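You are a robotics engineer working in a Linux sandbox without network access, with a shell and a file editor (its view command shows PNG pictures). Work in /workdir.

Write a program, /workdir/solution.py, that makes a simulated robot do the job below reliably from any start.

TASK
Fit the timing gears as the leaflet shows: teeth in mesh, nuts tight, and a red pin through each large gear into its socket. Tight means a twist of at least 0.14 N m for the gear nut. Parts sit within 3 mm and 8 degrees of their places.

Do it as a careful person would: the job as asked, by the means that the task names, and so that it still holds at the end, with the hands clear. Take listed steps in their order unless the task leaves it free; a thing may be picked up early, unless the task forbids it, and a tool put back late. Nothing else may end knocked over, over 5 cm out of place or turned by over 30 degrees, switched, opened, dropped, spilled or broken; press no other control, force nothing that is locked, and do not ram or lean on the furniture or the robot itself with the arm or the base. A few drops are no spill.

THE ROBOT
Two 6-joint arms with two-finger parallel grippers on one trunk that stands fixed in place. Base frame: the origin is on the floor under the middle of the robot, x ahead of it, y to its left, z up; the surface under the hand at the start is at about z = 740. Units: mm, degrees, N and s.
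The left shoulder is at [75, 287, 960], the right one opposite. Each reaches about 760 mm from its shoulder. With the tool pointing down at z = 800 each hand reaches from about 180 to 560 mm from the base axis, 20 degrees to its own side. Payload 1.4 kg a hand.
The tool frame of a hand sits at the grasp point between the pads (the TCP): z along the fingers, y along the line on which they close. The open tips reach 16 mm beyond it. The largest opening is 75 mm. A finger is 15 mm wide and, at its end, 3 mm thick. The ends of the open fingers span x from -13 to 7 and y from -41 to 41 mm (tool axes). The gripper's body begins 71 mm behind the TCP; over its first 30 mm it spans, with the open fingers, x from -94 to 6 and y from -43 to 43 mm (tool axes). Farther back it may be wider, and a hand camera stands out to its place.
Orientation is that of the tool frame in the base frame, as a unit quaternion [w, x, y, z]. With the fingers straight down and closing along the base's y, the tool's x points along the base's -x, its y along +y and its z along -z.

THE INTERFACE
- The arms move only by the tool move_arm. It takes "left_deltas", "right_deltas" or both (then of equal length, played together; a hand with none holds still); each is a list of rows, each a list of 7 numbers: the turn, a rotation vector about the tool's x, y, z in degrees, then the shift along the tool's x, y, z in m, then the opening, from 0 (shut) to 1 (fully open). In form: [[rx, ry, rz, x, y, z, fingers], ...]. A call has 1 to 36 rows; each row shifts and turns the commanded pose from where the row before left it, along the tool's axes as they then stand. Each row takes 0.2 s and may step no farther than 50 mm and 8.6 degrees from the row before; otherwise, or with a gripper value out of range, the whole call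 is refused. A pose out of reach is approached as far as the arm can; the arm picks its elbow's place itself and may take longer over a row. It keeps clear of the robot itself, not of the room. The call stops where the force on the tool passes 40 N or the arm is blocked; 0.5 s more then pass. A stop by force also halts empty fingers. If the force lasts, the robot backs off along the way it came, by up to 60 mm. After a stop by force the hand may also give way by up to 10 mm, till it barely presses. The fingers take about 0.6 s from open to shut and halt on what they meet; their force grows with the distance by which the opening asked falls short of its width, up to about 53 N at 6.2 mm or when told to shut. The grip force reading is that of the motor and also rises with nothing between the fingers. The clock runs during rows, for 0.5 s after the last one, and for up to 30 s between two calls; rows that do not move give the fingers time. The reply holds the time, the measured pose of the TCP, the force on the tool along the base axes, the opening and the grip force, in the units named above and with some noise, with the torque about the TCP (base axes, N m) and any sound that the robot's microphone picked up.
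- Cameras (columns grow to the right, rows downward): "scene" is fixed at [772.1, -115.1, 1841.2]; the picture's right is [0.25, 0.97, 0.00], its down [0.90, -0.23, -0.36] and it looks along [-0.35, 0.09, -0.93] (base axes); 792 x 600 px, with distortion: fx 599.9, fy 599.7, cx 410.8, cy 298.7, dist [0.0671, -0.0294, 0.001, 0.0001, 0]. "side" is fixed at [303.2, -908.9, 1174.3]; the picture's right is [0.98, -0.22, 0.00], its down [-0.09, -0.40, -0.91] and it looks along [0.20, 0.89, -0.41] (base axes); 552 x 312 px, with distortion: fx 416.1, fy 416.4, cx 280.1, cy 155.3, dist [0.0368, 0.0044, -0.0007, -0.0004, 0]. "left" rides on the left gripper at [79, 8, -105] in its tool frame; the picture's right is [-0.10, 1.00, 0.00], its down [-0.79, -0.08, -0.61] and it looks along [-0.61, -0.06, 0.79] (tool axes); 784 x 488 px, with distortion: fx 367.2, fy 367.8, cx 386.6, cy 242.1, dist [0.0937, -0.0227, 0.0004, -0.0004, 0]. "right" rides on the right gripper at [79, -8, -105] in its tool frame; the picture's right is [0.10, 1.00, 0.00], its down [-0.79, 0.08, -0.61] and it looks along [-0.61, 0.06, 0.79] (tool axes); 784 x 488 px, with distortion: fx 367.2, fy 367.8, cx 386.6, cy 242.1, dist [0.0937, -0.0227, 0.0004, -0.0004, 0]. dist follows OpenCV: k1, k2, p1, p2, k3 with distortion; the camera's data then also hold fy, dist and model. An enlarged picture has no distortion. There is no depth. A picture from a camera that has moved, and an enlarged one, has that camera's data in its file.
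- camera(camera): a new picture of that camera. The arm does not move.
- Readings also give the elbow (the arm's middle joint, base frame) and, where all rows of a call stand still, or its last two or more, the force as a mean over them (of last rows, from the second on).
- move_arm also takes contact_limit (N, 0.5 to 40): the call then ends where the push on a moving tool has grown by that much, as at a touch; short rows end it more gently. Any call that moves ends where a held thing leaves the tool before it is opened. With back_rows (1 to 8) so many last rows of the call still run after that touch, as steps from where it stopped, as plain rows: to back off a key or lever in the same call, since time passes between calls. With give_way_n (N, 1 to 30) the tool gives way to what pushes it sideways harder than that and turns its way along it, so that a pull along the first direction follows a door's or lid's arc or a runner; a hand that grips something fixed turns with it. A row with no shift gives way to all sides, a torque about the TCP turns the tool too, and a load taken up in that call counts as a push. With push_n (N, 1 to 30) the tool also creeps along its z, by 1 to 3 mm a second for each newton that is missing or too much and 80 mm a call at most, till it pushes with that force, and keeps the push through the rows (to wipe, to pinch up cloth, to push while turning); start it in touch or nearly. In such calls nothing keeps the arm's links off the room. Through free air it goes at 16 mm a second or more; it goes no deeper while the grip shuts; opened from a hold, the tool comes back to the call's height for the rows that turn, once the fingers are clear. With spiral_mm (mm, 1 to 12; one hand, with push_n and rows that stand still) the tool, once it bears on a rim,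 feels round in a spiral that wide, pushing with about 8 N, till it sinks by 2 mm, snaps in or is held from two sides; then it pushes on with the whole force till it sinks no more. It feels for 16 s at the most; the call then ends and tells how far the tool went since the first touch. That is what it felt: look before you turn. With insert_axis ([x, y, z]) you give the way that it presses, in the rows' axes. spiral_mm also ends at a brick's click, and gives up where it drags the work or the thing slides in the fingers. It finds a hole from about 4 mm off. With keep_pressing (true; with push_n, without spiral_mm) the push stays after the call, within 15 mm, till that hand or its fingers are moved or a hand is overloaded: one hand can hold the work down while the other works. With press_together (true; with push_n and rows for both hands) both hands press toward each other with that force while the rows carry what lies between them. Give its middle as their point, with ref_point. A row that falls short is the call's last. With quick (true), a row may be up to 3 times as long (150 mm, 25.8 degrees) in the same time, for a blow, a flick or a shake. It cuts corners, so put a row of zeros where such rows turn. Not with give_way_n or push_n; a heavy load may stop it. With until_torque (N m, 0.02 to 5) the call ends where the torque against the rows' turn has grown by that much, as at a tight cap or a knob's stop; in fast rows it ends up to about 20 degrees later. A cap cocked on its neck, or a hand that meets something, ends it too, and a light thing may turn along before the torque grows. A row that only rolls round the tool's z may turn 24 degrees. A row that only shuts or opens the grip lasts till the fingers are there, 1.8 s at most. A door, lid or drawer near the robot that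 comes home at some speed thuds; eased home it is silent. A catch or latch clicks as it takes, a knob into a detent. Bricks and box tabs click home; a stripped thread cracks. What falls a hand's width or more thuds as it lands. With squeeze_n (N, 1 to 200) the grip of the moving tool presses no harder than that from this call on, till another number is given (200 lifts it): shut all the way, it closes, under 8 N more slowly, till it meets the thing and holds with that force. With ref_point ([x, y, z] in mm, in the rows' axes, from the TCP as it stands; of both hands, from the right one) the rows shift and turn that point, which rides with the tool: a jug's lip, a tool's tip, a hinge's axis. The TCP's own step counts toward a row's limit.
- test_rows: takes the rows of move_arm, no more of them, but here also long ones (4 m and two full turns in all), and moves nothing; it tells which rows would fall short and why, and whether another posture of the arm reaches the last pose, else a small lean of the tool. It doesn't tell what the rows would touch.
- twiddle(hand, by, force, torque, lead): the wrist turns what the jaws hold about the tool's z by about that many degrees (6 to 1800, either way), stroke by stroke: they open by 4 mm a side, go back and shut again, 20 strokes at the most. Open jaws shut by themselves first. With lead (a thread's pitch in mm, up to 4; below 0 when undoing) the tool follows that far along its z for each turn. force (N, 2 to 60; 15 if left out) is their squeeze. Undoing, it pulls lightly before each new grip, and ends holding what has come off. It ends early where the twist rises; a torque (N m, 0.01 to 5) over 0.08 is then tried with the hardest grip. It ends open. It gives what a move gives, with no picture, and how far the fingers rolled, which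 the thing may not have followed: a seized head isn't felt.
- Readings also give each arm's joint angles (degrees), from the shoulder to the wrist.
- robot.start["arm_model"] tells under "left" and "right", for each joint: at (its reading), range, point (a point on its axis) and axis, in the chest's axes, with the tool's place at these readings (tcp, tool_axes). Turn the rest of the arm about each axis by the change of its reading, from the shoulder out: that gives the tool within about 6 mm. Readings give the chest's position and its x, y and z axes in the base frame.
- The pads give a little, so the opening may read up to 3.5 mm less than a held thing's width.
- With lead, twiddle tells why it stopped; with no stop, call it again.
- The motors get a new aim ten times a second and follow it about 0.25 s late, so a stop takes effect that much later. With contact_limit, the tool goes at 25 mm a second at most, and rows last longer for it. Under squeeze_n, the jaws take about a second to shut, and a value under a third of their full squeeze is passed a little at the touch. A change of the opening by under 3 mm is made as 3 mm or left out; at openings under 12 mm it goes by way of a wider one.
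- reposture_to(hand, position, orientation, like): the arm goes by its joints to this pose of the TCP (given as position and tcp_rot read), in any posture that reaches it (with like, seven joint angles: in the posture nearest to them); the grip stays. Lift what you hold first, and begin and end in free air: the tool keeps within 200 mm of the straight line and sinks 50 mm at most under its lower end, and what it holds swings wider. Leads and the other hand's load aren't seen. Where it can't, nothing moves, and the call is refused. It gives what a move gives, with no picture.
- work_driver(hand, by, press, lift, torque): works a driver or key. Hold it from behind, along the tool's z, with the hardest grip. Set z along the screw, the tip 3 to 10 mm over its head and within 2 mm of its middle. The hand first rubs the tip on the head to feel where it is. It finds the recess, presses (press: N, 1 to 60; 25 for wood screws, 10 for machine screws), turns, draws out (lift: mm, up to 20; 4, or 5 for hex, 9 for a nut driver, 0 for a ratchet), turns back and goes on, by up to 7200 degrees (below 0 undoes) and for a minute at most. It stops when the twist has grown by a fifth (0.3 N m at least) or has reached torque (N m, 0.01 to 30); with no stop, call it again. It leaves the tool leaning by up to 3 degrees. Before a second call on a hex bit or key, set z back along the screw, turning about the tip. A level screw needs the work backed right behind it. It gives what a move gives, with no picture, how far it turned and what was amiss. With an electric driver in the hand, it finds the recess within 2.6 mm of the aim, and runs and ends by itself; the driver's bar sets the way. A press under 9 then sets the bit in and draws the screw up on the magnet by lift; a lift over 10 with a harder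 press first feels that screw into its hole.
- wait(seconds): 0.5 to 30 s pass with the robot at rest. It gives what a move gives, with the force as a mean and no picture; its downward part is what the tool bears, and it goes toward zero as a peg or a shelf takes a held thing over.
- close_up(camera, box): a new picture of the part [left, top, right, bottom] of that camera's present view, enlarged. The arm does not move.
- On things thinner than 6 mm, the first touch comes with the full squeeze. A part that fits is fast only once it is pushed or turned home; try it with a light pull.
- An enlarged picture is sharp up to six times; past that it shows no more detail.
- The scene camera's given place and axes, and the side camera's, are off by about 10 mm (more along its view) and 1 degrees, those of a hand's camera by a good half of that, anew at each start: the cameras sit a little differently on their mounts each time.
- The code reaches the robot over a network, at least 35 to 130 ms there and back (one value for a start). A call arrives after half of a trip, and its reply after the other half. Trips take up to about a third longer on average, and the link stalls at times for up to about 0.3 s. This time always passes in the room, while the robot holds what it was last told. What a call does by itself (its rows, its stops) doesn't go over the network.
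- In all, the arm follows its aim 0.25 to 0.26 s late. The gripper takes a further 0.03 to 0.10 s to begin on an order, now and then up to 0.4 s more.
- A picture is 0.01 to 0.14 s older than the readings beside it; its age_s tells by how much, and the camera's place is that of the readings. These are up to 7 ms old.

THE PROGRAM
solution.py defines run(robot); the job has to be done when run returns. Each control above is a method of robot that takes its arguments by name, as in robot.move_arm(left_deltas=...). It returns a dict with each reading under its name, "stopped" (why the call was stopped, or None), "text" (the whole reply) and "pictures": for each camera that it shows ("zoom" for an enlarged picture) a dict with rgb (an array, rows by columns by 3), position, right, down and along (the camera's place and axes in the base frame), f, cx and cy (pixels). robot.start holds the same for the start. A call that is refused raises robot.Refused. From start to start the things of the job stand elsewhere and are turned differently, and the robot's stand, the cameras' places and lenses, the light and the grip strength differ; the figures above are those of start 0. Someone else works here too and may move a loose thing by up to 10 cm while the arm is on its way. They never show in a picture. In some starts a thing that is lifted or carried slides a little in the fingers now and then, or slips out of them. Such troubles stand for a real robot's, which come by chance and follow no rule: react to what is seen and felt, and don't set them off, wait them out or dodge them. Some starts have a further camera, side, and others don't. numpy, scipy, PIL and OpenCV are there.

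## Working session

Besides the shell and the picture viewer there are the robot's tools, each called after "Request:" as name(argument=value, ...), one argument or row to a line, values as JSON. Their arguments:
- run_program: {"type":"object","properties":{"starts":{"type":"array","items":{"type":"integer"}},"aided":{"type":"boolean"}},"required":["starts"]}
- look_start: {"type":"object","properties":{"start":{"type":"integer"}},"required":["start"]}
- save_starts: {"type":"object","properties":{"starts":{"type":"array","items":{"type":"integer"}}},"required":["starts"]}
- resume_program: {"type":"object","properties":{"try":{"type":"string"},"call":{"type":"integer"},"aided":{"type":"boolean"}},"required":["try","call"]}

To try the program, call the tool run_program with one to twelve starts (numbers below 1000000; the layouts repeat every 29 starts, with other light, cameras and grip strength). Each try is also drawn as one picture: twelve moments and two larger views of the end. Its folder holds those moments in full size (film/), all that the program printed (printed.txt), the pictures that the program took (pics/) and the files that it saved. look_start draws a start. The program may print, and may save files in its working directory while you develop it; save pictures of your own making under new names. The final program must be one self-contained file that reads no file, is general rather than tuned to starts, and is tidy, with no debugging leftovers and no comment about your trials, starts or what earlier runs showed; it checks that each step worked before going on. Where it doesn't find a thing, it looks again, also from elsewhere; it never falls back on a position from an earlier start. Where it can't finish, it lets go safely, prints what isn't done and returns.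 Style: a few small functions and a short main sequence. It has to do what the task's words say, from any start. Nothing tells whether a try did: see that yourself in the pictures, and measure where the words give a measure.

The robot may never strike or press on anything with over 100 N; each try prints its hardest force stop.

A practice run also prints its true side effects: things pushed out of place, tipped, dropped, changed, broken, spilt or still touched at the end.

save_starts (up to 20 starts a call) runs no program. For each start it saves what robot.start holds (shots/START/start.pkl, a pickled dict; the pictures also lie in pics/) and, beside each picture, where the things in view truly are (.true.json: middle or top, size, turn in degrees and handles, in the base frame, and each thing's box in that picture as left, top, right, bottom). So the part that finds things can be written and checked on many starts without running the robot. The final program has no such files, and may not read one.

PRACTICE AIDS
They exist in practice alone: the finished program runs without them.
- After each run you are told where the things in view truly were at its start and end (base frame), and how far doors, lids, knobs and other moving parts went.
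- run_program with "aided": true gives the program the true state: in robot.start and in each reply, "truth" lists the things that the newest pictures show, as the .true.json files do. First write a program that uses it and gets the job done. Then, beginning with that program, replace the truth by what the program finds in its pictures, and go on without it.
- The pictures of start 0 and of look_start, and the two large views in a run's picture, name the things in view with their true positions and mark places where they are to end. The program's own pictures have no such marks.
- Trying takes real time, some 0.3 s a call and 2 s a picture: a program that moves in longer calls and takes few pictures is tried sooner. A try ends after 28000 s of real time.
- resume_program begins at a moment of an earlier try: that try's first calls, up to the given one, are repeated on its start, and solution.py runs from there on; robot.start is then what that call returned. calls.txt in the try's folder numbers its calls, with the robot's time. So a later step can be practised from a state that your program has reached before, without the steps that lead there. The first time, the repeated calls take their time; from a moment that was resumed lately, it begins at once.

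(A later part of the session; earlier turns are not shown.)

View /workdir/pics/a.png

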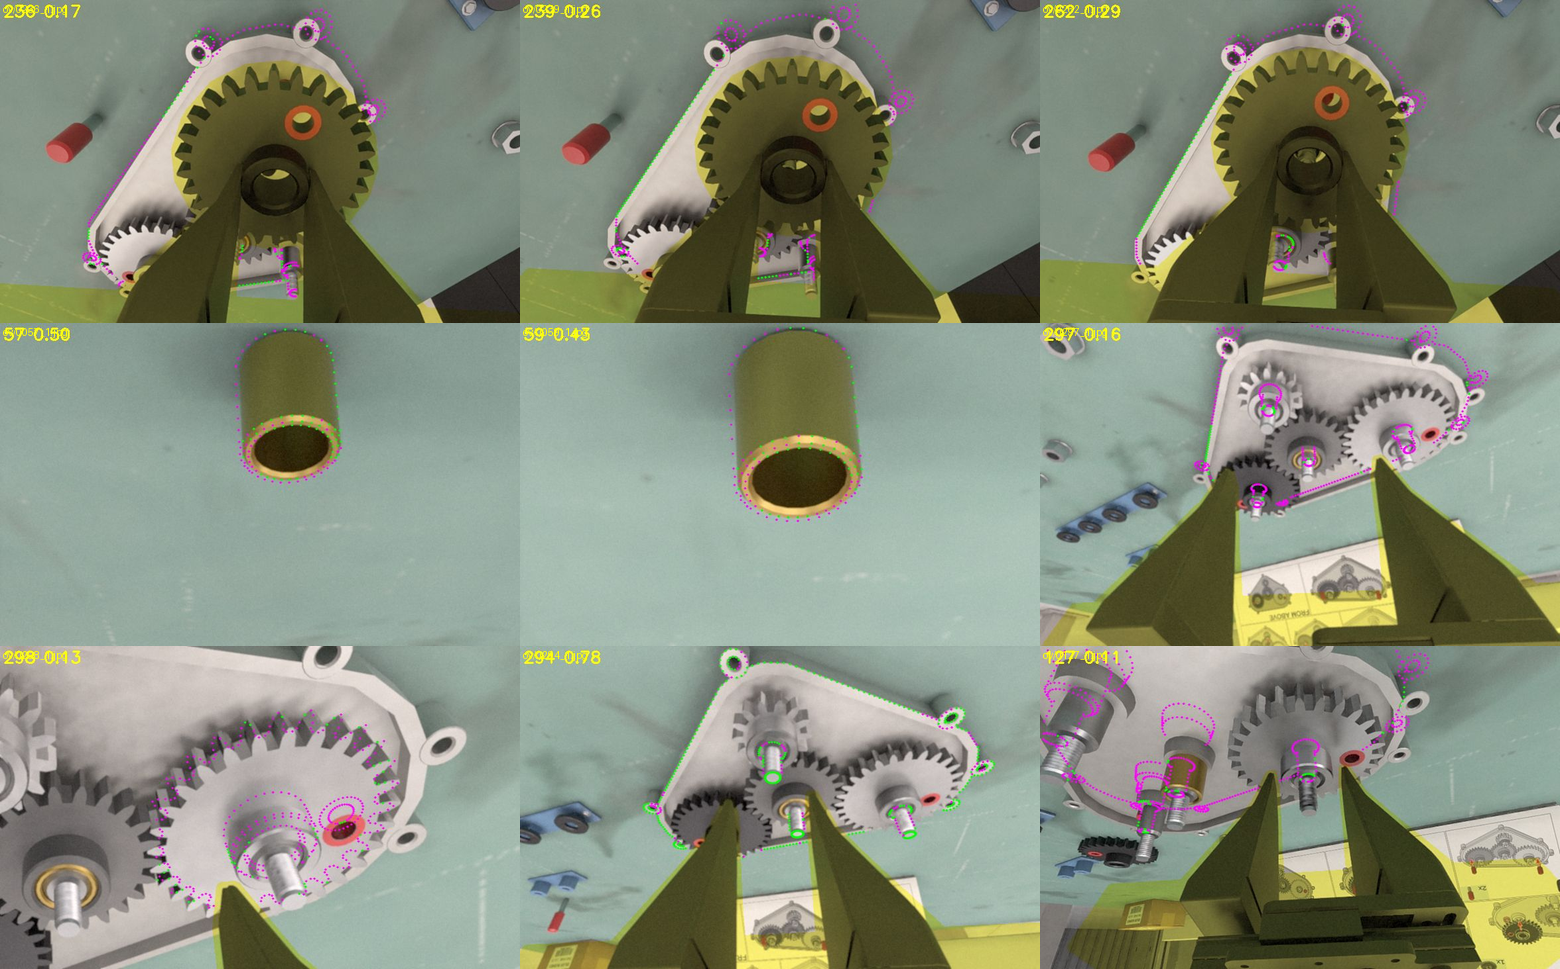

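```bash
cd /workdir/tools && cat snaps.py ../dev/snap.py | head -60; (python3 snaps.py 026_start6 026_start4 026_start24 > /tmp/s1.txt 2>&1 & python3 snaps.py 026_start7 026_start20 > /tmp/s2.txt 2>&1; wait); tail -n 3 /tmp/s1.txt /tmp/s2.txt | cut -c1-200
```

```text
# replay a run through its own program, keeping what each locate call had
import sys,os,shutil
sys.path.insert(0,'/workdir/tools')
from replay import *
for run in sys.argv[1:]:
    src=open(f'/workdir/runs/{run}/solution.py').read()+open('/workdir/dev/snap.py').read()
    d='/tmp/rp_'+run; shutil.rmtree(d,ignore_errors=True); os.makedirs(d); open(d+'/s.py','w').write(src)
    G={'__name__':'sol'}; exec(compile(src,d+'/s.py','exec'),G); os.chdir(d); R=Replay(run)
    try: G['run'](R)
    except End as e: print('END',e)
# keeps everything that each locate call had, for later study
SNAP=[]
_loc2=Camera.locate
def _snap(cam,view,shape,guesses,sigma,rings=(),held=False):
    b=DEV['bench']; S=freeze(b) if b is not None and b.case is not None else None
    import copy
    name='case' if shape is CASE else next((k.name for k in KINDS if k.shape is shape),'other')
    rec=copy.deepcopy(dict(n=DEV['n'],cam=cam.name,S=S,name=name,guesses=guesses,sigma=sigma,rings=rings,held=held,covered=np.packbits(view.covered)))
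    out=_loc2(cam,view,shape,guesses,sigma,rings,held); rec['out']=out; SNAP.append(rec)
    return out
Camera.locate=_snap
_run2=run
def run(robot):
    try: _run2(robot)
    finally: pickle.dump(SNAP,open('snap.pkl','wb'))
==> /tmp/s1.txt <==
T2[191] the arm is held up
Stopped because the arm is held up. Not done: fit gear cam, fit gear idler, fit gear pump, fit gear crank, fit washer cam, fit washer idler, fit washer pump, fit washer crank, start nut cam, tighten n
end 3 calls 197 real 23

==> /tmp/s2.txt <==
T3[195] the arm is held up
Stopped because the arm is held up. Not done: fit gear idler, fit gear pump, fit gear crank, fit washer cam, fit washer idler, fit washer pump, fit washer crank, start nut cam, tighten nut cam, start 
end 4 calls 200 real 28
```

```bash
cd /workdir; wc -l src/*; cat src/a_geom.py src/b_shape.py src/c_parts.py
```

```text
   81 src/a_geom.py
   74 src/b_shape.py
  125 src/c_parts.py
  143 src/d_vision.py
   51 src/e_camera.py
  219 src/f_arm.py
  220 src/g_survey.py
  199 src/h_plan.py
  282 src/i_skills.py
  195 src/j_steps.py
 1589 total
import itertools
from contextlib import suppress

import cv2
import numpy as np
from scipy.linalg import block_diag
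from scipy.spatial.transform import Rotation

# Lengths are in mm and angles in degrees. The world frame is the base frame, raised to the table top.
TABLE = 740.0
X, Y, Z = np.eye(3)
inv, norm = np.linalg.inv, np.linalg.norm


class Trouble(Exception):
    """A step has not worked."""


# ---------------------------------------------------------------- geometry

def rot(axis, angle=1.0):
    return cv2.Rodrigues(np.radians(angle) * np.asarray(axis, float))[0]


def pose(R=np.eye(3), p=(0, 0, 0)):
    T = np.eye(4)
    T[:3, :3], T[:3, 3] = R, p
    return T


def shift(p):
    return pose(p=p)


def upright(p, yaw=0.0):
    return pose(rot(Z, yaw), p)


def nudge(v):
    """The motion with shift v[:3] and rotation vector v[3:]."""
    return pose(rot(v[3:]), v[:3])


def twist(T):
    """The inverse of nudge."""
    return np.r_[T[:3, 3], np.degrees(cv2.Rodrigues(T[:3, :3].copy())[0].ravel())]


def apply(T, points):
    return np.asarray(points) @ T[:3, :3].T + T[:3, 3]


def polar(r, angle, z=0.0):
    a = np.radians(angle)
    return np.stack(np.broadcast_arrays(r * np.cos(a), r * np.sin(a), z), -1)


def bearing(v):
    return np.degrees(np.arctan2(v[1], v[0]))


def wrap(angle, period=360.0):
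    return (angle + period / 2) % period - period / 2


def yaw_of(T):
    return bearing(T[:3, 1]) - 90


def tilt_of(T):
    return np.degrees(np.arccos(np.clip(T[..., 2, 2], -1, 1)))


def about(point, R):
    return pose(R, point - R @ point)


def slope(function, x):
    """How the pose function(x) moves, in its own frame, with each element of x."""
    back = inv(function(x))
    return np.stack([twist(back @ function(x + 0.02 * e)) / 0.02 for e in np.eye(len(x))], 1)


# ---------------------------------------------------------------- shapes

class Shape:
    """The edges of a thing, and the upright rings (x, y, inner r, outer r, low z, high z) that it fills."""

    def __init__(self):
        self.points, self.tangents, self.faces = np.zeros((0, 3)), np.zeros((0, 3)), np.zeros((0, 2, 3))
        self.walls, self.rings = np.zeros((0, 6)), np.zeros((0, 6))

    def add(self, points, tangents, faces=0):
        """Adds points of edges; faces are the normals of the two surfaces that meet there."""
        self.points, self.tangents = np.vstack([self.points, points]), np.vstack([self.tangents, tangents])
        self.faces = np.vstack([self.faces, np.broadcast_to(faces, (len(points), 2, 3))])
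        return self

    def circle(self, r, z, at=(0, 0), count=32, slopes=((0, 0), (0, 0))):
        angles = (np.arange(count) + 0.5) * 360 / count
        faces = np.stack([polar(dz, angles, -dr) for dr, dz in slopes], 1)
        return self.add(polar(r, angles, z) + [*at, 0], polar(1, angles + 90), faces)

    def path(self, corners, spacing):
        corners = np.asarray(corners, float)
        for a, b in zip(corners, corners[1:]):
            count = max(1, round(norm(b - a) / spacing))
            steps = (np.arange(count)[:, None] + 0.5) / count
            self.add(a + steps * (b - a), np.tile((b - a) / norm(b - a), (count, 1)))
        return self

    def solid(self, inner, outer, low, high, at=(0, 0)):
        self.rings = np.vstack([self.rings, [*at, inner or -1, outer, low, high]])
        return self

    def lathe(self, profile, bore=0, at=(0, 0), smooth=()):
        """A turned body; its (r, z) profile has a sharp edge at each corner that is not listed as smooth."""
        slopes = [(1, 0), *np.diff(profile, axis=0), (-1, 0)]
        for k, (r, z) in enumerate(profile):
            if k not in smooth:
                self.circle(r, z, at, slopes=slopes[k:k + 2])
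        for (r0, z0), (r1, z1) in zip(profile, profile[1:]):
            if z1 > z0:
                self.solid(bore, min(r0, r1), z0, z1, at)
            if z1 > z0 + 3:
                self.walls = np.vstack([self.walls, [*at, r0, z0, r1, z1]])
        return self

    def edges(self, eye):
        """The sharp edges, and the outlines that the round walls show to this eye."""
        facing = np.einsum('nfi,ni->nf', self.faces, eye - self.points).max(1) >= 0
        points, tangents = [self.points[facing]], [self.tangents[facing]]
        steps = np.arange(1, 7)[:, None] / 7
        for x, y, r0, z0, r1, z1 in self.walls:
            ray = eye[:2] - (x, y)
            level = r0 + (r1 - r0) * (eye[2] - z0) / (z1 - z0)
            half = np.degrees(np.arccos(np.clip(level / norm(ray), -1, 1)))
            for angle in (bearing(ray) - half, bearing(ray) + half):
                low, high = polar(r0, angle, z0), polar(r1, angle, z1)
                points.append(low + steps * (high - low) + [x, y, 0])
                tangents.append(np.tile((high - low) / norm(high - low), (6, 1)))
        return np.vstack(points), np.vstack(tangents)


def hidden(points, eye, rings, slack=0.15):
    """Which of the points the rings hide from the eye."""
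    x, y, inner, outer, low, high = rings.T
    ray = eye - points
    rise = np.where(abs(ray[:, 2:]) < 1e-6, 1e-6, ray[:, 2:])
    a, b = (np.clip((z - points[:, 2:]) / rise, 0, 1) for z in (low + slack, high - slack))
    enter, leave = np.minimum(a, b), np.maximum(a, b)
    px, py, dx, dy = points[:, :1] - x, points[:, 1:2] - y, ray[:, :1], ray[:, 1:2]
    nearest = np.clip(-(px * dx + py * dy) / (dx * dx + dy * dy + 1e-9), enter, leave)
    r0, r1, r2 = (np.hypot(px + t * dx, py + t * dy) for t in (nearest, enter, leave))
    return ((leave > enter) & (r0 < outer - slack) & (np.maximum(r1, r2) > inner + slack)).any(1)


# ---------------------------------------------------------------- the case, the parts and the hand

# Places on the case are given from the idler's stud.
STUDS = {'cam': (26.1, 71.9), 'idler': (0, 0), 'pump': (26.1, -71.9), 'crank': (-55.6, 0)}
SOCKETS = {'cam': (36.95, 96.55), 'pump': (34.1, -97.6)}
LUGS = [(-97, -6.9), (-25.7, 105.3), (27, 134.8), (66, 120.5), (87.1, -84.9), (47.7, -131), (-12, -120.9)]
FLOOR, SOCKET_TOP, BOSS, SHOULDER, NUT_SEAT, THREAD_START, STUD_TIP = 8.1, 16.2, 17.6, 42.1, 46.2, 55.5, 62.0
FACE, HUB_TOP, PIN_CIRCLE, NUT_TOP, RACK_TOP, THREAD_PITCH = 11.0, 24.0, 27.0, 12.65, 12.0, 1.5


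def case_shape():
    shape = Shape()
    for at in STUDS.values():
        shape.lathe([(15.9, FLOOR), (14.4, BOSS), (8.9, BOSS), (8.9, 40.2), (7.5, SHOULDER), (4.9, SHOULDER),
                     (4.9, 61), (3.95, STUD_TIP)], at=at, smooth=(5, 6))
    for at in SOCKETS.values():
        shape.lathe([(7.8, FLOOR), (7.8, SOCKET_TOP)], 4.1, at).circle(4.1, SOCKET_TOP, at)
    for at in LUGS:
        shape.circle(7, 17, at, 16).circle(3.1, 16.2, at, 12).solid(4, 7, 0, 17, at)
    half = np.vstack([polar(59.2, np.arange(10, 131, 20), 16.6) + [*STUDS['cam'], 0],
                      polar(38, np.array([150, 170]), 16.6) + [*STUDS['crank'], 0]])
    return shape.path(np.vstack([half, half[::-1] * [1, -1, 1], half[:1]]), 3.5)


def gear_shape(teeth, hub, bore):
    """A tooth lies on the x axis."""
    shape = Shape().lathe([(hub, FACE), (hub, 23.15), (hub - 0.82, HUB_TOP)], bore)
    shape.circle(bore + 1.2, HUB_TOP).circle(bore, 22.7)
    radii = np.array([-3.95, 0, 3, 3, 0, -3.95]) + 1.5 * teeth
    tooth = np.degrees(np.array([-2.35, -2.06, -0.68, 0.68, 2.06, 2.35]) / radii)
    corners = polar(np.tile(radii, teeth), (np.arange(teeth)[:, None] * 360 / teeth + tooth).ravel(), FACE)
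    return shape.path(np.vstack([corners, corners[:1]]), 2.5).solid(bore, radii[0], 0, FACE)


def nut_shape():
    """A flat faces along the y axis."""
    shape = Shape().lathe([(10.25, 0), (10.25, 1.1)]).circle(5.18, NUT_TOP).solid(5, 8.5, 0, NUT_TOP)
    corners = polar(9.815, np.arange(7) * 60, NUT_TOP)
    for corner in corners[:6]:
        shape.path([corner - 10 * Z, corner], 1.25)
    return shape.path(corners, 1.5)


class Kind:
    """A kind of part, standing on its frame's origin."""

    def __init__(self, name, count, shape, bulk, face, width, pinch, weight, period=0.0):
        self.name, self.count, self.shape, self.weight = name, count, shape, weight
        self.bulk = bulk  # the cylinders (radius, top) that hold it
        self.radius, self.height = np.max(bulk, 0)
        self.face = face  # the height of the edges that tell it from above
        self.width, self.pinch = width, pinch  # its width, and the fingertips' height, in a grip
        self.period = period  # the least turn after which its outline is the same; 0 if it is round

    def turns(self, poses):
        """The poses, each turned in as many ways as it takes to find how the part is turned."""
        yaws = np.array([0, 1, -1]) * self.period / 3 if self.period else [0]
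        return [T @ upright((0, 0, 0), yaw) for T in poses for yaw in yaws]


def gear_kind(name, count, teeth, hub, bore):
    bulk = [(1.5 * teeth + 3, FACE), (hub, HUB_TOP)]
    return Kind(name, count, gear_shape(teeth, hub, bore), bulk, FACE, 2 * hub, 13.5, teeth ** 2 / 175, 360 / teeth)


CASE = case_shape()
LARGE = gear_kind('large gear', 2, 28, 14.95, 9.15)
LARGE.shape.circle(7.42, FACE, (PIN_CIRCLE, 0)).circle(4.3, FACE, (PIN_CIRCLE, 0))
IDLER = gear_kind('idler gear', 1, 23, 16.93, 12.15)
CRANK = gear_kind('crank gear', 1, 14, 14.95, 9.15)
BUSH = Kind('bush', 1, Shape().lathe([(11.93, 0.6), (11.93, 23.15), (11.15, 24)], 9.2).circle(9.97, 24),
            [(12, 24)], 24, 24, 10, 0.4)
WASHER = Kind('washer', 4, Shape().lathe([(13.5, 0), (13.9, 0.4), (13.9, 3.6), (13.5, 4)], 5.4).circle(6.35, 4),
              [(14, 4)], 4, 28, -2, 0.15)
NUT = Kind('nut', 4, nut_shape(), [(10, 13)], NUT_TOP, 17, 4, 0.2, 60)
PIN_PROFILE = [(2.65, 0), (3.9, 1.65), (3.9, 24.9), (6.87, 24.9), (6.87, 49.95), (5.42, 52)]
PIN = Kind('pin', 2, Shape().lathe(PIN_PROFILE, smooth=(2,)), [(7, 52)], 52, 14, 38, 0.2)
KINDS = LARGE, IDLER, CRANK, PIN, BUSH, WASHER, NUT
GEARS = {'cam': LARGE, 'idler': IDLER, 'pump': LARGE, 'crank': CRANK}

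# A finger's cross-sections: z, rear x and thickness. Its front lies at FINGER_FRONT.
FINGER = [(16, -6.3, 3), (-11, -30, 7.6), (-26, -48, 13.6), (-42, -75, 21), (-60, -94, 29)]
FINGER_FRONT = 5.1


def finger_outline(opening):
    shape = Shape()
    for side in (1, -1):
        pad = [(-27, 0.3, -8), (-7.3, 0, 15)], [(-5.3, 0, 16), (4.1, 0, 16)]
        back = [(FINGER_FRONT, thickness, z) for z, _, thickness in FINGER[:3]]
        for line in (*pad, back, [(FINGER_FRONT, 0.3, 16), (FINGER_FRONT, 2.2, 16)]):
            shape.path((np.array(line) + [0, opening / 2, 0]) * [1, side, 1], 1.0)
    return shape


def finger_blocks(opening):
    """The corners of the convex blocks that the two fingers are made of."""
    rims = np.array([[(FINGER_FRONT, 0, z), (FINGER_FRONT, thickness, z), (rear, 3, z), (rear, 0, z)]
                     for z, rear, thickness in FINGER]) + [0, opening / 2, 0]
    return [np.vstack(pair) * [1, side, 1] for side in (1, -1) for pair in zip(rims, rims[1:])]


class Part:
    """A part at its pose T. Its shade is its brightness beside the table's."""

    def __init__(self, kind, T):
        self.kind, self.T, self.shade = kind, T, 1.0

    def middle(self):
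        return apply(self.T, self.kind.height / 2 * Z)

    def hulls(self):
        """Points on the rims of the cylinders that hold the part, in its own frame."""
        return [np.vstack([polar(r, np.arange(0, 360, 20), z) for z in (0, top)]) for r, top in self.kind.bulk]

    def rings(self):
        """Upright cylinders that hold the part."""
        rings = []
        for hull in self.hulls():
            points = apply(self.T, hull)
            middle, heights = points.mean(0)[:2], points[:, 2]
            rings.append([*middle, -1, norm(points[:, :2] - middle, axis=1).max(), heights.min(), heights.max()])
        return rings
```

```bash
cd /workdir; cat src/d_vision.py src/e_camera.py src/f_arm.py
```

```text
# ---------------------------------------------------------------- vision

GOOD_FIT = 0.45  # the share of a shape's edges that a picture has to show
FIXED = [0.1] * 3 + [0.03] * 3  # how far a thing may be from a pose that is known


class View:
    """An enlarged picture, in which shapes are fitted to the edges. M is a thing's pose in the camera's frame."""

    def __init__(self, picture):
        self.rgb, self.f = np.asarray(picture['rgb']), picture['f']
        self.centre = np.array([picture['cx'], picture['cy']])
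        self.size = np.array(self.rgb.shape[1::-1])
        axes = Rotation.from_matrix(np.array([picture[k] for k in ('right', 'down', 'along')]).T)
        self.given = pose(axes.as_matrix(), np.array(picture['position']) - TABLE * Z)
        self.covered = np.zeros(self.rgb.shape[:2], np.uint8)
        self.cache = {}

    def pixels(self, points):
        return points[..., :2] / np.maximum(points[..., 2:], 5) * self.f + self.centre

    def cover(self, points, margin=1.0):
        """Leaves out what lies behind the hull of these points."""
        hull = cv2.convexHull(np.round(self.pixels(points)).astype(np.int32))
        cv2.fillConvexPoly(self.covered, hull, 1)
        cv2.polylines(self.covered, [hull], True, 1, 3 + int(2 * margin * self.f / max(points[:, 2].mean(), 100)))

    def shows(self, points):
        uv = self.pixels(points)
        inside = (uv > 4).all(-1) & (uv < self.size - 5).all(-1) & (points[..., 2] > 20)
        u, v = np.moveaxis(np.clip(uv, 0, self.size - 1).astype(int), -1, 0)
        return inside & (self.covered[v, u] == 0)

    def colours(self, points):
        u, v = self.pixels(points[self.shows(points)]).round().astype(int).T
        return cv2.blur(self.rgb, (3, 3))[v, u].astype(float)

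    def gradients(self, shrink, blur):
        if (shrink, blur) not in self.cache:
            small = cv2.resize(self.rgb, None, fx=1 / shrink, fy=1 / shrink, interpolation=cv2.INTER_AREA)
            tone = cv2.GaussianBlur(16 * np.sqrt(small.astype(np.float32) + 8), (0, 0), blur)
            self.cache[shrink, blur] = cv2.Sobel(tone, -1, 1, 0) / 8, cv2.Sobel(tone, -1, 0, 1) / 8
        return self.cache[shrink, blur]

    def grain(self, shrink):
        """The direction of the edges as a doubled angle (cosine, sine), fading where they are faint."""
        if shrink not in self.cache:
            gx, gy = self.gradients(shrink, 0.7)
            power = (gx * gx + gy * gy).sum(2) + 30
            self.cache[shrink] = np.dstack([(gx * gx - gy * gy).sum(2) / power, 2 * (gx * gy).sum(2) / power])
        return self.cache[shrink]

    def outline(self, shape, M, screen):
        """The visible edge points of a shape, with their normals in the picture."""
        eye = inv(M)[:3, 3]
        points, tangents = shape.edges(eye)
        keep = np.flatnonzero(self.shows(apply(M, points)))
        keep = keep[~hidden(points[keep], eye, shape.rings) & ~screen(points[keep])]
        cells = np.round(self.pixels(apply(M, points[keep])) * norm(eye) / self.f / 0.8)
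        keep = keep[np.sort(np.unique(cells, axis=0, return_index=True)[1])]  # where points crowd, one counts
        seen = apply(M, points[keep])
        along = self.pixels(seen + 0.1 * tangents[keep] @ M[:3, :3].T) - self.pixels(seen)
        return points[keep], along[:, ::-1] * [1, -1] / (norm(along, axis=1, keepdims=True) + 1e-9)

    def motion(self, M, points):
        """The pixels of the points, and how they move with a nudge of the thing."""
        uv = self.pixels(apply(M, points))
        return uv, np.stack([self.pixels(apply(M @ nudge(0.01 * e), points)) - uv for e in np.eye(6)], -1) / 0.01

    def nearest_edges(self, uv, normals, reach):
        """For each point: how far along its normal the picture has an edge, and how clear that is."""
        steps = np.arange(-np.ceil(reach) - 1, np.ceil(reach) + 1.1, 0.5)
        at = (uv[:, None] + steps[:, None] * normals[:, None]).astype(np.float32)
        gx, gy = (cv2.remap(g, at, None, cv2.INTER_CUBIC) for g in self.gradients(1, 1.0 if reach < 5 else 1.6))
        nx, ny = normals[:, None, :1], normals[:, None, 1:]
        edge = norm(gx * nx + gy * ny, axis=-1) - norm(gx * ny - gy * nx, axis=-1)
        before, middle, after = edge[:, :-2], edge[:, 1:-1], edge[:, 2:]
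        peaks = np.where((middle >= before) & (middle > after) & (middle > 1), middle, 0)
        best = (np.sqrt(peaks) * np.exp(-1.4 * (steps[1:-1] / reach) ** 2)).argmax(1)
        a, b, c, peak = (values[np.arange(len(uv)), best] for values in (before, middle, after, peaks))
        fraction = np.clip(0.25 * (a - c) / np.minimum(a - 2 * b + c, -1e-6), -0.5, 0.5)
        return steps[best + 1] + fraction, np.minimum(peak / 6, 1)

    def search(self, shape, M, spread, screen):
        """A rough search within the covariance spread: (score, pose, step in pixels, the spread that is left)."""
        points, normals = self.outline(shape, M, screen)
        if len(points) < 20:
            return -1.0, M, 1, spread
        every = len(points) // 300 + 1
        points, normals = points[::every], normals[::every]
        uv, moves = self.motion(M, points)
        modes = moves @ np.linalg.cholesky(spread)
        reach = 3 * norm(modes.mean(0), 2) + 4
        bends = modes - modes.mean(0)
        _, sizes, ways = np.linalg.svd(bends.reshape(-1, 6) / np.sqrt(len(uv)), full_matrices=False)
        step = int(np.clip(max(reach / 24, sizes[0] / 4, self.f / norm(M[:3, 3]) / 2.5) + 0.5, 1, 8))
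        half = int(min(reach / step, 40))
        pad = half + 30
        padded = np.pad(self.grain(step), ((pad, pad), (pad, pad), (0, 0)))
        windows = np.lib.stride_tricks.sliding_window_view(padded, (2 * half + 1,) * 2, (0, 1))
        wanted = np.c_[normals[:, 0] ** 2 - normals[:, 1] ** 2, 2 * normals.prod(1)].astype(np.float32) / len(uv)
        offsets = np.stack(np.meshgrid(*[np.arange(-half, half + 1) * step] * 2), -1)
        penalty = 0.04 * (offsets ** 2).sum(-1) / reach ** 2
        counts = [min(int(2.5 * size / (1.2 * step) + 0.5), 7) for size in sizes[:2]]
        best = -1.0, uv
        for amounts in itertools.product(*[np.arange(-n, n + 1) * 2.5 / (n + 0.5) for n in counts]):
            bent = uv + bends @ (amounts @ ways[:2])
            cells = np.round((bent + 0.5) / step - 0.5).astype(int) + 30
            u, v = np.clip(cells, 0, np.array(windows.shape[1::-1]) - 1).T
            scores = np.tensordot(wanted, windows[v, u], 2) - penalty - 0.004 * np.dot(amounts, amounts)
            if scores.max() > best[0]:
                best = scores.max(), bent + offsets.reshape(-1, 2)[scores.argmax()]
        found = M
        for _ in range(2):
            uv, moves = self.motion(found, points)
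            moves, trust = moves.reshape(-1, 6), 4 / len(uv) / step ** 2
            left = inv(trust * moves.T @ moves + inv(spread))
            pull = trust * moves.T @ (best[1] - uv).ravel() - inv(spread) @ twist(inv(M) @ found)
            found = found @ nudge(left @ pull)
        return best[0], found, step, left

    def fit(self, shape, M, spread, screen):
        """The pose near M at which the shape lies best on the edges: (score, pose, information matrix)."""
        score, found, step, left = self.search(shape, M, spread, screen)
        if step > 3:
            score, found, step, _ = self.search(shape, found, inv(inv(9 * left) + inv(spread)), screen)
        for k, reach in enumerate([2 * step + 2, 2 * step + 1, step + 2, step + 1.5, 2, 2]):
            if k % 3 == 0:
                points, normals = self.outline(shape, found, screen)
            if score < 0 or len(points) < 20:
                return 0.0, M, np.zeros((6, 6))
            uv, moves = self.motion(found, points)
            gaps, clear = self.nearest_edges(uv, normals, reach)
            moves, change = (moves * normals[..., None]).sum(1), np.zeros(6)
            home = inv(spread) @ twist(inv(M) @ found)
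            for _ in range(5):
                weights = clear / (1 + ((gaps - moves @ change) / (0.3 * reach)) ** 2) * (2 / reach) ** 3
                information = moves.T @ (moves * weights[:, None])
                change = np.linalg.solve(information + inv(spread), moves.T @ (weights * gaps) - home)
            found = found @ nudge(change)
        return np.mean(clear * (abs(gaps - moves @ change) < 0.9)), found, information


class Camera:
    """A camera whose true pose is learnt from what it sees: pose(x), for errors x with covariance P."""

    def __init__(self, robot, name):
        self.robot, self.name = robot, name
        picture = robot.start['pictures'][name]
        self.whole, self.barrel = View(picture), picture.get('dist', [0])[0]
        self.x, self.P = np.zeros(6), np.diag(np.square([8, 8, 14, 1, 1, 1.0]))

    def pose(self, x=None):
        return self.whole.given @ nudge(self.x if x is None else x)

    def look(self, point, radius):
        """An enlarged picture of the ball of this radius around a point."""
        seen, size = apply(inv(self.pose()), point), self.whole.size
        ray = seen[:2] / max(seen[2], 20)
        middle = self.whole.centre + self.whole.f * ray * (1 + self.barrel * min(ray @ ray, 1))
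        half = size / 2 * np.clip(2 * radius * self.whole.f * (1 + ray @ ray) / max(norm(seen), 20) / size[1], 1 / 6, 1)
        middle = np.clip(middle, half, size - half)
        box = [float(v) for v in (*(middle - half), *(middle + half))]
        return View(self.robot.close_up(camera=self.name, box=box)['pictures']['zoom'])

    def locate(self, view, shape, guesses, sigma, rings=(), held=False):
        """Fits a shape that is expected at one of the guesses, give or take sigma, among the rings: (score, pose).

        The poses lie in the world, or in the tool's frame if the thing is held. A good fit calibrates the camera.
        """
        eye, count = self.eye if held else self.pose, len(self.x)
        start, P = np.r_[self.x, np.zeros(6)], block_diag(self.P, np.diag(np.square(sigma)))
        fits, here = [], self.pose()
        for guess in guesses:
            def place(x, guess=guess, middle=shift(apply(guess, shape.points.mean(0)))):
                return inv(eye(x[:count])) @ middle @ nudge(x[count:]) @ inv(middle) @ guess

            def screen(points, T=here @ place(start)):
                return hidden(apply(T, points), here[:3, 3], np.reshape(rings, (-1, 6)))
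            G = slope(place, start)
            fits.append((*view.fit(shape, place(start), G @ P @ G.T + 1e-4 * np.eye(6), screen), place))
        score, found, information, place = max(fits, key=lambda fit: fit[0])
        information = information @ inv(np.eye(6) + np.diag(np.square([0.1] * 3 + [0.05] * 3)) @ information)
        x = start
        for _ in range(2):
            G = slope(place, x)
            gain = P @ G.T @ information @ inv(np.eye(6) + G @ P @ G.T @ information)
            x = start + gain @ (twist(inv(place(x)) @ found) + G @ (x - start))
        if score >= GOOD_FIT:
            P = P - gain @ G @ P
            self.x, self.P = x[:count], (P + P.T)[:count, :count] / 2
        return score, eye(x[:count]) @ place(x)


# ---------------------------------------------------------------- the arms

LINKS = [(0, 0, 0), (20, 0, 0), (0, 0, 264), (-60, 0, 245), (0, 0, 74.1), (0, 0, 0)]
TOOL = np.array([44, 0, 166.2])
LIMITS = np.array([[-148, -88, 21, -88, 2, -118], [173, 118, 175, 88, 178, 118]], float)
FRICTION = np.array([0.17, 0.38, 0.19, 0.14, 0.18, 0.21])  # degrees by which a joint trails its aim
SOFTNESS = np.array([0.72, 0.72, 0.72, 1.4, 5.7, 5.7])  # degrees by which a joint yields to 1 N m

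# What is learnt of an arm: where its base is; each joint's zero, sag, play and passing error; its camera's mount.
BASE, ZERO, SAG, PLAY, PASSING, MOUNT = slice(0, 3), *(slice(k, k + 6) for k in range(3, 33, 6))
PASSING_SIGMA = np.array([0.1, 0.06, 0.08, 0.12, 0.15, 0.15])
ARM_MEAN = np.r_[[0] * 9, 0, 0.05, 0.05, 0.1, 0.1, 0, 0.15, 0, 0, 0, 0.1, 0.1, [0] * 12]
ARM_SIGMA = np.r_[25, 25, 2, [2.2] * 6, 0.01, 0.08, 0.1, 0.3, 0.3, 0.3, 0.1, 0.03, 0.05, 0.05, 0.15, 0.15,
                  PASSING_SIGMA, 4, 4, 6, 0.4, 0.4, 0.4]


def tool_turn(yaw, pitch):
    """The fingers point down, tipped toward yaw by pitch, and close along a level line."""
    return rot(Z, yaw) @ rot(Y, 180 - pitch)


def leverage(joints, point):
    """The torque on each joint from a weight of 1 N at the point."""
    arms, axes = point - joints[:, 0], joints[:, 1]
    return (arms[:, 0] * axes[:, 1] - arms[:, 1] * axes[:, 0]) / 1000


def eased(start, path):
    """Adds points to a path so that the heavy joints go slowly, and more so at its ends; else the arm keeps swaying."""
    points = np.array([start, *path])
    travel = np.r_[0, np.cumsum(abs(np.diff(points, axis=0))[:, :4].max(1) + 1e-6)]
    marks = [0]
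    for goal in travel[1:]:
        while marks[-1] < goal:
            pace = min(7, 2 + marks[-1] / 2, 1 + (travel[-1] - marks[-1]) / 3)
            marks.append(goal - (goal - marks[-1]) * (1 - 1 / np.ceil((goal - marks[-1]) / pace)))
    return np.stack([np.interp(marks[1:], travel, joint) for joint in points.T], 1)


class Arm(Camera):
    """An arm and its camera. Poses are true ones in the world; q are the joint angles as the motors read them."""

    def __init__(self, robot, name):
        super().__init__(robot, name)
        self.side = 1 if name == 'left' else -1
        self.root = np.array([60, 300 * self.side, 960 - TABLE])
        self.axes = np.array([-self.side * Z, Y, Y, Y, -self.side * X, -self.side * Z])
        self.x, self.P = ARM_MEAN.copy(), np.diag(ARM_SIGMA ** 2)
        self.lean, self.droop, self.load = np.zeros(6), np.zeros(3), 0.0
        self.order = self.read(robot.start)
        self.q, self.opening = self.solve(self.order), min(self.width, 75)
        self.mount = inv(self.order) @ self.whole.given
        self.terms = self.error_terms(self.q, self.lean)
        self.part, self.hold = None, np.eye(4)  # what the hand holds, and its pose in the tool's frame

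    def chain(self, q):
        """The tool's pose, and each joint's place and axis."""
        R, p, joints = np.eye(3), self.root, []
        for link, axis, angle in zip(LINKS, self.axes, q - [0, 0, 0, 0, 90, 0]):
            p, R = p + R @ link, R @ rot(axis, angle)
            joints.append((p, R @ axis))
        return pose(R, p + R @ TOOL), np.array(joints)

    def solve(self, T):
        """The joint angles of the nominal arm for tool poses; out of reach, the elbow is straight."""
        wrist = T[..., :3, 3] - T[..., :3, :3] @ TOOL - self.root
        swing = np.arctan2(wrist[..., 1], wrist[..., 0])
        cos, sin = np.cos(swing)[..., None], np.sin(swing)[..., None]
        out, across = cos * T[..., 0, :3] + sin * T[..., 1, :3], cos * T[..., 1, :3] - sin * T[..., 0, :3]
        pitch = np.arctan2(out[..., 2], T[..., 2, 2]) % (2 * np.pi)
        r, z = norm(wrist[..., :2], axis=-1) - 20 - 74.1 * np.sin(pitch), wrist[..., 2] - 74.1 * np.cos(pitch)
        upper, fore = 264, np.hypot(245, 60)
        bend = np.arccos(np.clip((r * r + z * z - upper ** 2 - fore ** 2) / (2 * upper * fore), -1, 1))
        shoulder = np.arctan2(r, z) - np.arctan2(fore * np.sin(bend), upper + fore * np.cos(bend))
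        elbow = bend + np.arctan2(60, 245)
        side, roll = np.arcsin(np.clip(-across[..., 2], -1, 1)), np.arctan2(across[..., 0], across[..., 1])
        angles = [-self.side * swing, shoulder, elbow, pitch - shoulder - elbow, -self.side * side, -self.side * roll]
        return np.degrees(np.stack(angles, -1)) + [0, 0, 0, 0, 90, 0]

    def error_terms(self, q, lean):
        """The matrix that gives the joints' errors from x."""
        T, joints = self.chain(q)
        places = joints[:, 0]
        weights = [(1, 15, places[1:3].mean(0)), (2, 10, places[2:4].mean(0)), (3, 9, places[4]),
                   (5, 7, places[5] + 80 * T[:3, 2]), (5, self.load, T[:3, 3])]
        torques = sum(weight * leverage(joints, at) * (np.arange(6) <= last) for last, weight, at in weights)
        terms = np.zeros((6, len(self.x)))
        terms[:, ZERO] = terms[:, PASSING] = np.eye(6)
        terms[:, SAG], terms[:, PLAY] = np.diag(torques), -np.diag(lean)
        return terms

    def tool(self, x=None):
        x = self.x if x is None else x
        return shift(x[BASE]) @ self.chain(self.q + self.terms @ x)[0]

    def eye(self, x=None):
        """The camera's pose in the tool's frame."""
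        return self.mount @ nudge((self.x if x is None else x)[MOUNT])

    def pose(self, x=None):
        return self.tool(x) @ self.eye(x)

    def held(self):
        return self.tool() @ self.hold

    def lowest(self, T):
        """The height of what hangs lowest with the tool at T."""
        tips = [(0, y, 16) for y in (-self.opening / 2, self.opening / 2)]
        load = [apply(self.hold, hull) for hull in self.part.hulls()] if self.part else []
        return apply(T, np.vstack([tips, *load]))[:, 2].min()

    def rough_readings(self, T):
        return self.solve(shift(-self.x[BASE]) @ T) - self.x[ZERO]

    def readings_for(self, T):
        """The readings at which the tool, coming from where it is, is truly at T."""
        true = self.solve(shift(-self.x[BASE]) @ T)
        lean = np.clip(self.lean + (true - self.q - self.terms @ self.x) / 0.15, -1, 1)
        return true - self.error_terms(true, lean) @ self.x

    def read(self, reply):
        w, *xyz = reply[self.name + '_tcp_rot']
        self.width = reply[self.name + '_width']
        return pose(Rotation.from_quat([*xyz, w]).as_matrix(), np.array(reply[self.name + '_position']) - TABLE * Z)

    def moved(self, path):
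        """Notes that the joints have gone along this path."""
        travel = 0
        for q in path:
            self.lean = np.clip(self.lean + (q - self.q) / 0.15, -1, 1)
            travel, self.q = travel + abs(q - self.q), q
        fade = np.ones(len(self.x))
        fade[PASSING] = np.exp(-travel / 10 - 0.3 * np.minimum(travel, 0.5))
        self.x, self.P = fade * self.x, np.outer(fade, fade) * self.P
        self.P[PASSING, PASSING] += np.diag(PASSING_SIGMA ** 2 * (1 - fade[PASSING] ** 2))
        self.terms = self.error_terms(self.q, self.lean)

    def look(self, point, radius):
        view = super().look(point, radius)
        self.moved([self.solve(view.given @ inv(self.mount))])
        for block in finger_blocks(self.width):
            view.cover(apply(inv(self.eye()), block))
        view.cover(apply(inv(self.eye()), list(itertools.product((6, -94), (-70, 70), (-55, -75)))))
        return view

    def aim(self, q):
        """Where to aim the soft joints so that they come to q, bearing the load; a load below 0 presses down."""
        T, joints = self.chain(q)
        return q - SOFTNESS * self.load * leverage(joints, apply(T, 12 * Z))

    def order_to(self, q):
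        """The rows that bring the commanded pose to these joint angles."""
        goal = shift(self.droop) @ self.chain(q)[0]
        step, self.order = twist(inv(self.order) @ goal), goal
        count = int(max(norm(step[:3]) / 48, norm(step[3:]) / 8.4)) + 1
        ways = [rot(step[3:], -k / count) @ step[:3] / count / 1000 for k in range(count)]
        return [[float(v) for v in (*step[3:] / count, *way, self.opening / 75)] for way in ways]

    def rows(self, path):
        """Rows along a path of readings, with each joint aimed ahead by as much as friction holds it back."""
        rows, push, before = [], np.zeros(6), self.q
        for q in eased(self.q, path):
            push, before = np.clip(push + (q - before) / 0.08, -1, 1), q
            rows += self.order_to(self.aim(q) + FRICTION * push)
        return rows

    def rest(self, count):
        return [[0, 0, 0, 0, 0, 0, float(self.opening / 75)]] * count

    def send(self, rows, path=(), **options):
        """Runs the rows; tells whether they ran to their end."""
        for first in range(0, len(rows), 36):
            reply = self.robot.move_arm(**{self.name + '_deltas': rows[first:first + 36]}, **options)
            reading = self.read(reply)
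            cut_short = bool(reply['stopped']) or 'out of reach' in reply['text']
            if cut_short:
                break
        self.moved([*([] if cut_short else path[:-1]), self.solve(reading)])
        if cut_short:
            self.order = reading
        return not cut_short

    def follow(self, path, free=True, rest=0, **options):
        """Goes along a path of readings. In free air, what the joints fall short by is made up for from then on."""
        done = self.send(self.rows(path) + self.rest(rest), path, **options)
        if done and free:
            self.droop += 0.3 * (self.chain(path[-1])[0] - self.chain(self.q)[0])[:3, 3]
        return done

    def sweep(self, start, goal, stride=32.0, turn=6.5):
        """A straight path in joint space, cut into rows."""
        poses = [self.chain(q)[0] for q in np.linspace(start, goal, 7)]
        steps = [twist(inv(a) @ b) for a, b in zip(poses, poses[1:])]
        count = 6 * max(max(norm(step[:3]) / stride, norm(step[3:]) / turn) for step in steps)
        return list(np.linspace(start, goal, int(count) + 2)[1:])

    def line(self, start, goal, stride=15.0, turn=6.0):
        """A straight path of the tool, cut into rows."""
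        spin, way = twist(inv(start) @ goal)[3:], goal[:3, 3] - start[:3, 3]
        count = int(max(norm(way) / stride, norm(spin) / turn)) + 1
        return [self.readings_for(pose(start[:3, :3] @ rot(spin, k / count), start[:3, 3] + way * k / count))
                for k in range(1, count + 1)]

    def go(self, T, stride=15.0, **options):
        return self.follow(self.line(self.tool(), T, stride), **options)

    def settle(self, T, within):
        """Goes to T and corrects till the fingertips are that near it; tells by how much they miss it."""
        for tries in range(5):
            miss = norm((apply(self.tool(), 12 * Z) - apply(T, 12 * Z)) * [1, 1, 0.5])
            if miss < within or tries == 4:
                return miss
            self.go(T)

    def grip(self, opening, rest=3, **options):
        self.opening = opening
        self.send(self.rest(rest), **options)
```

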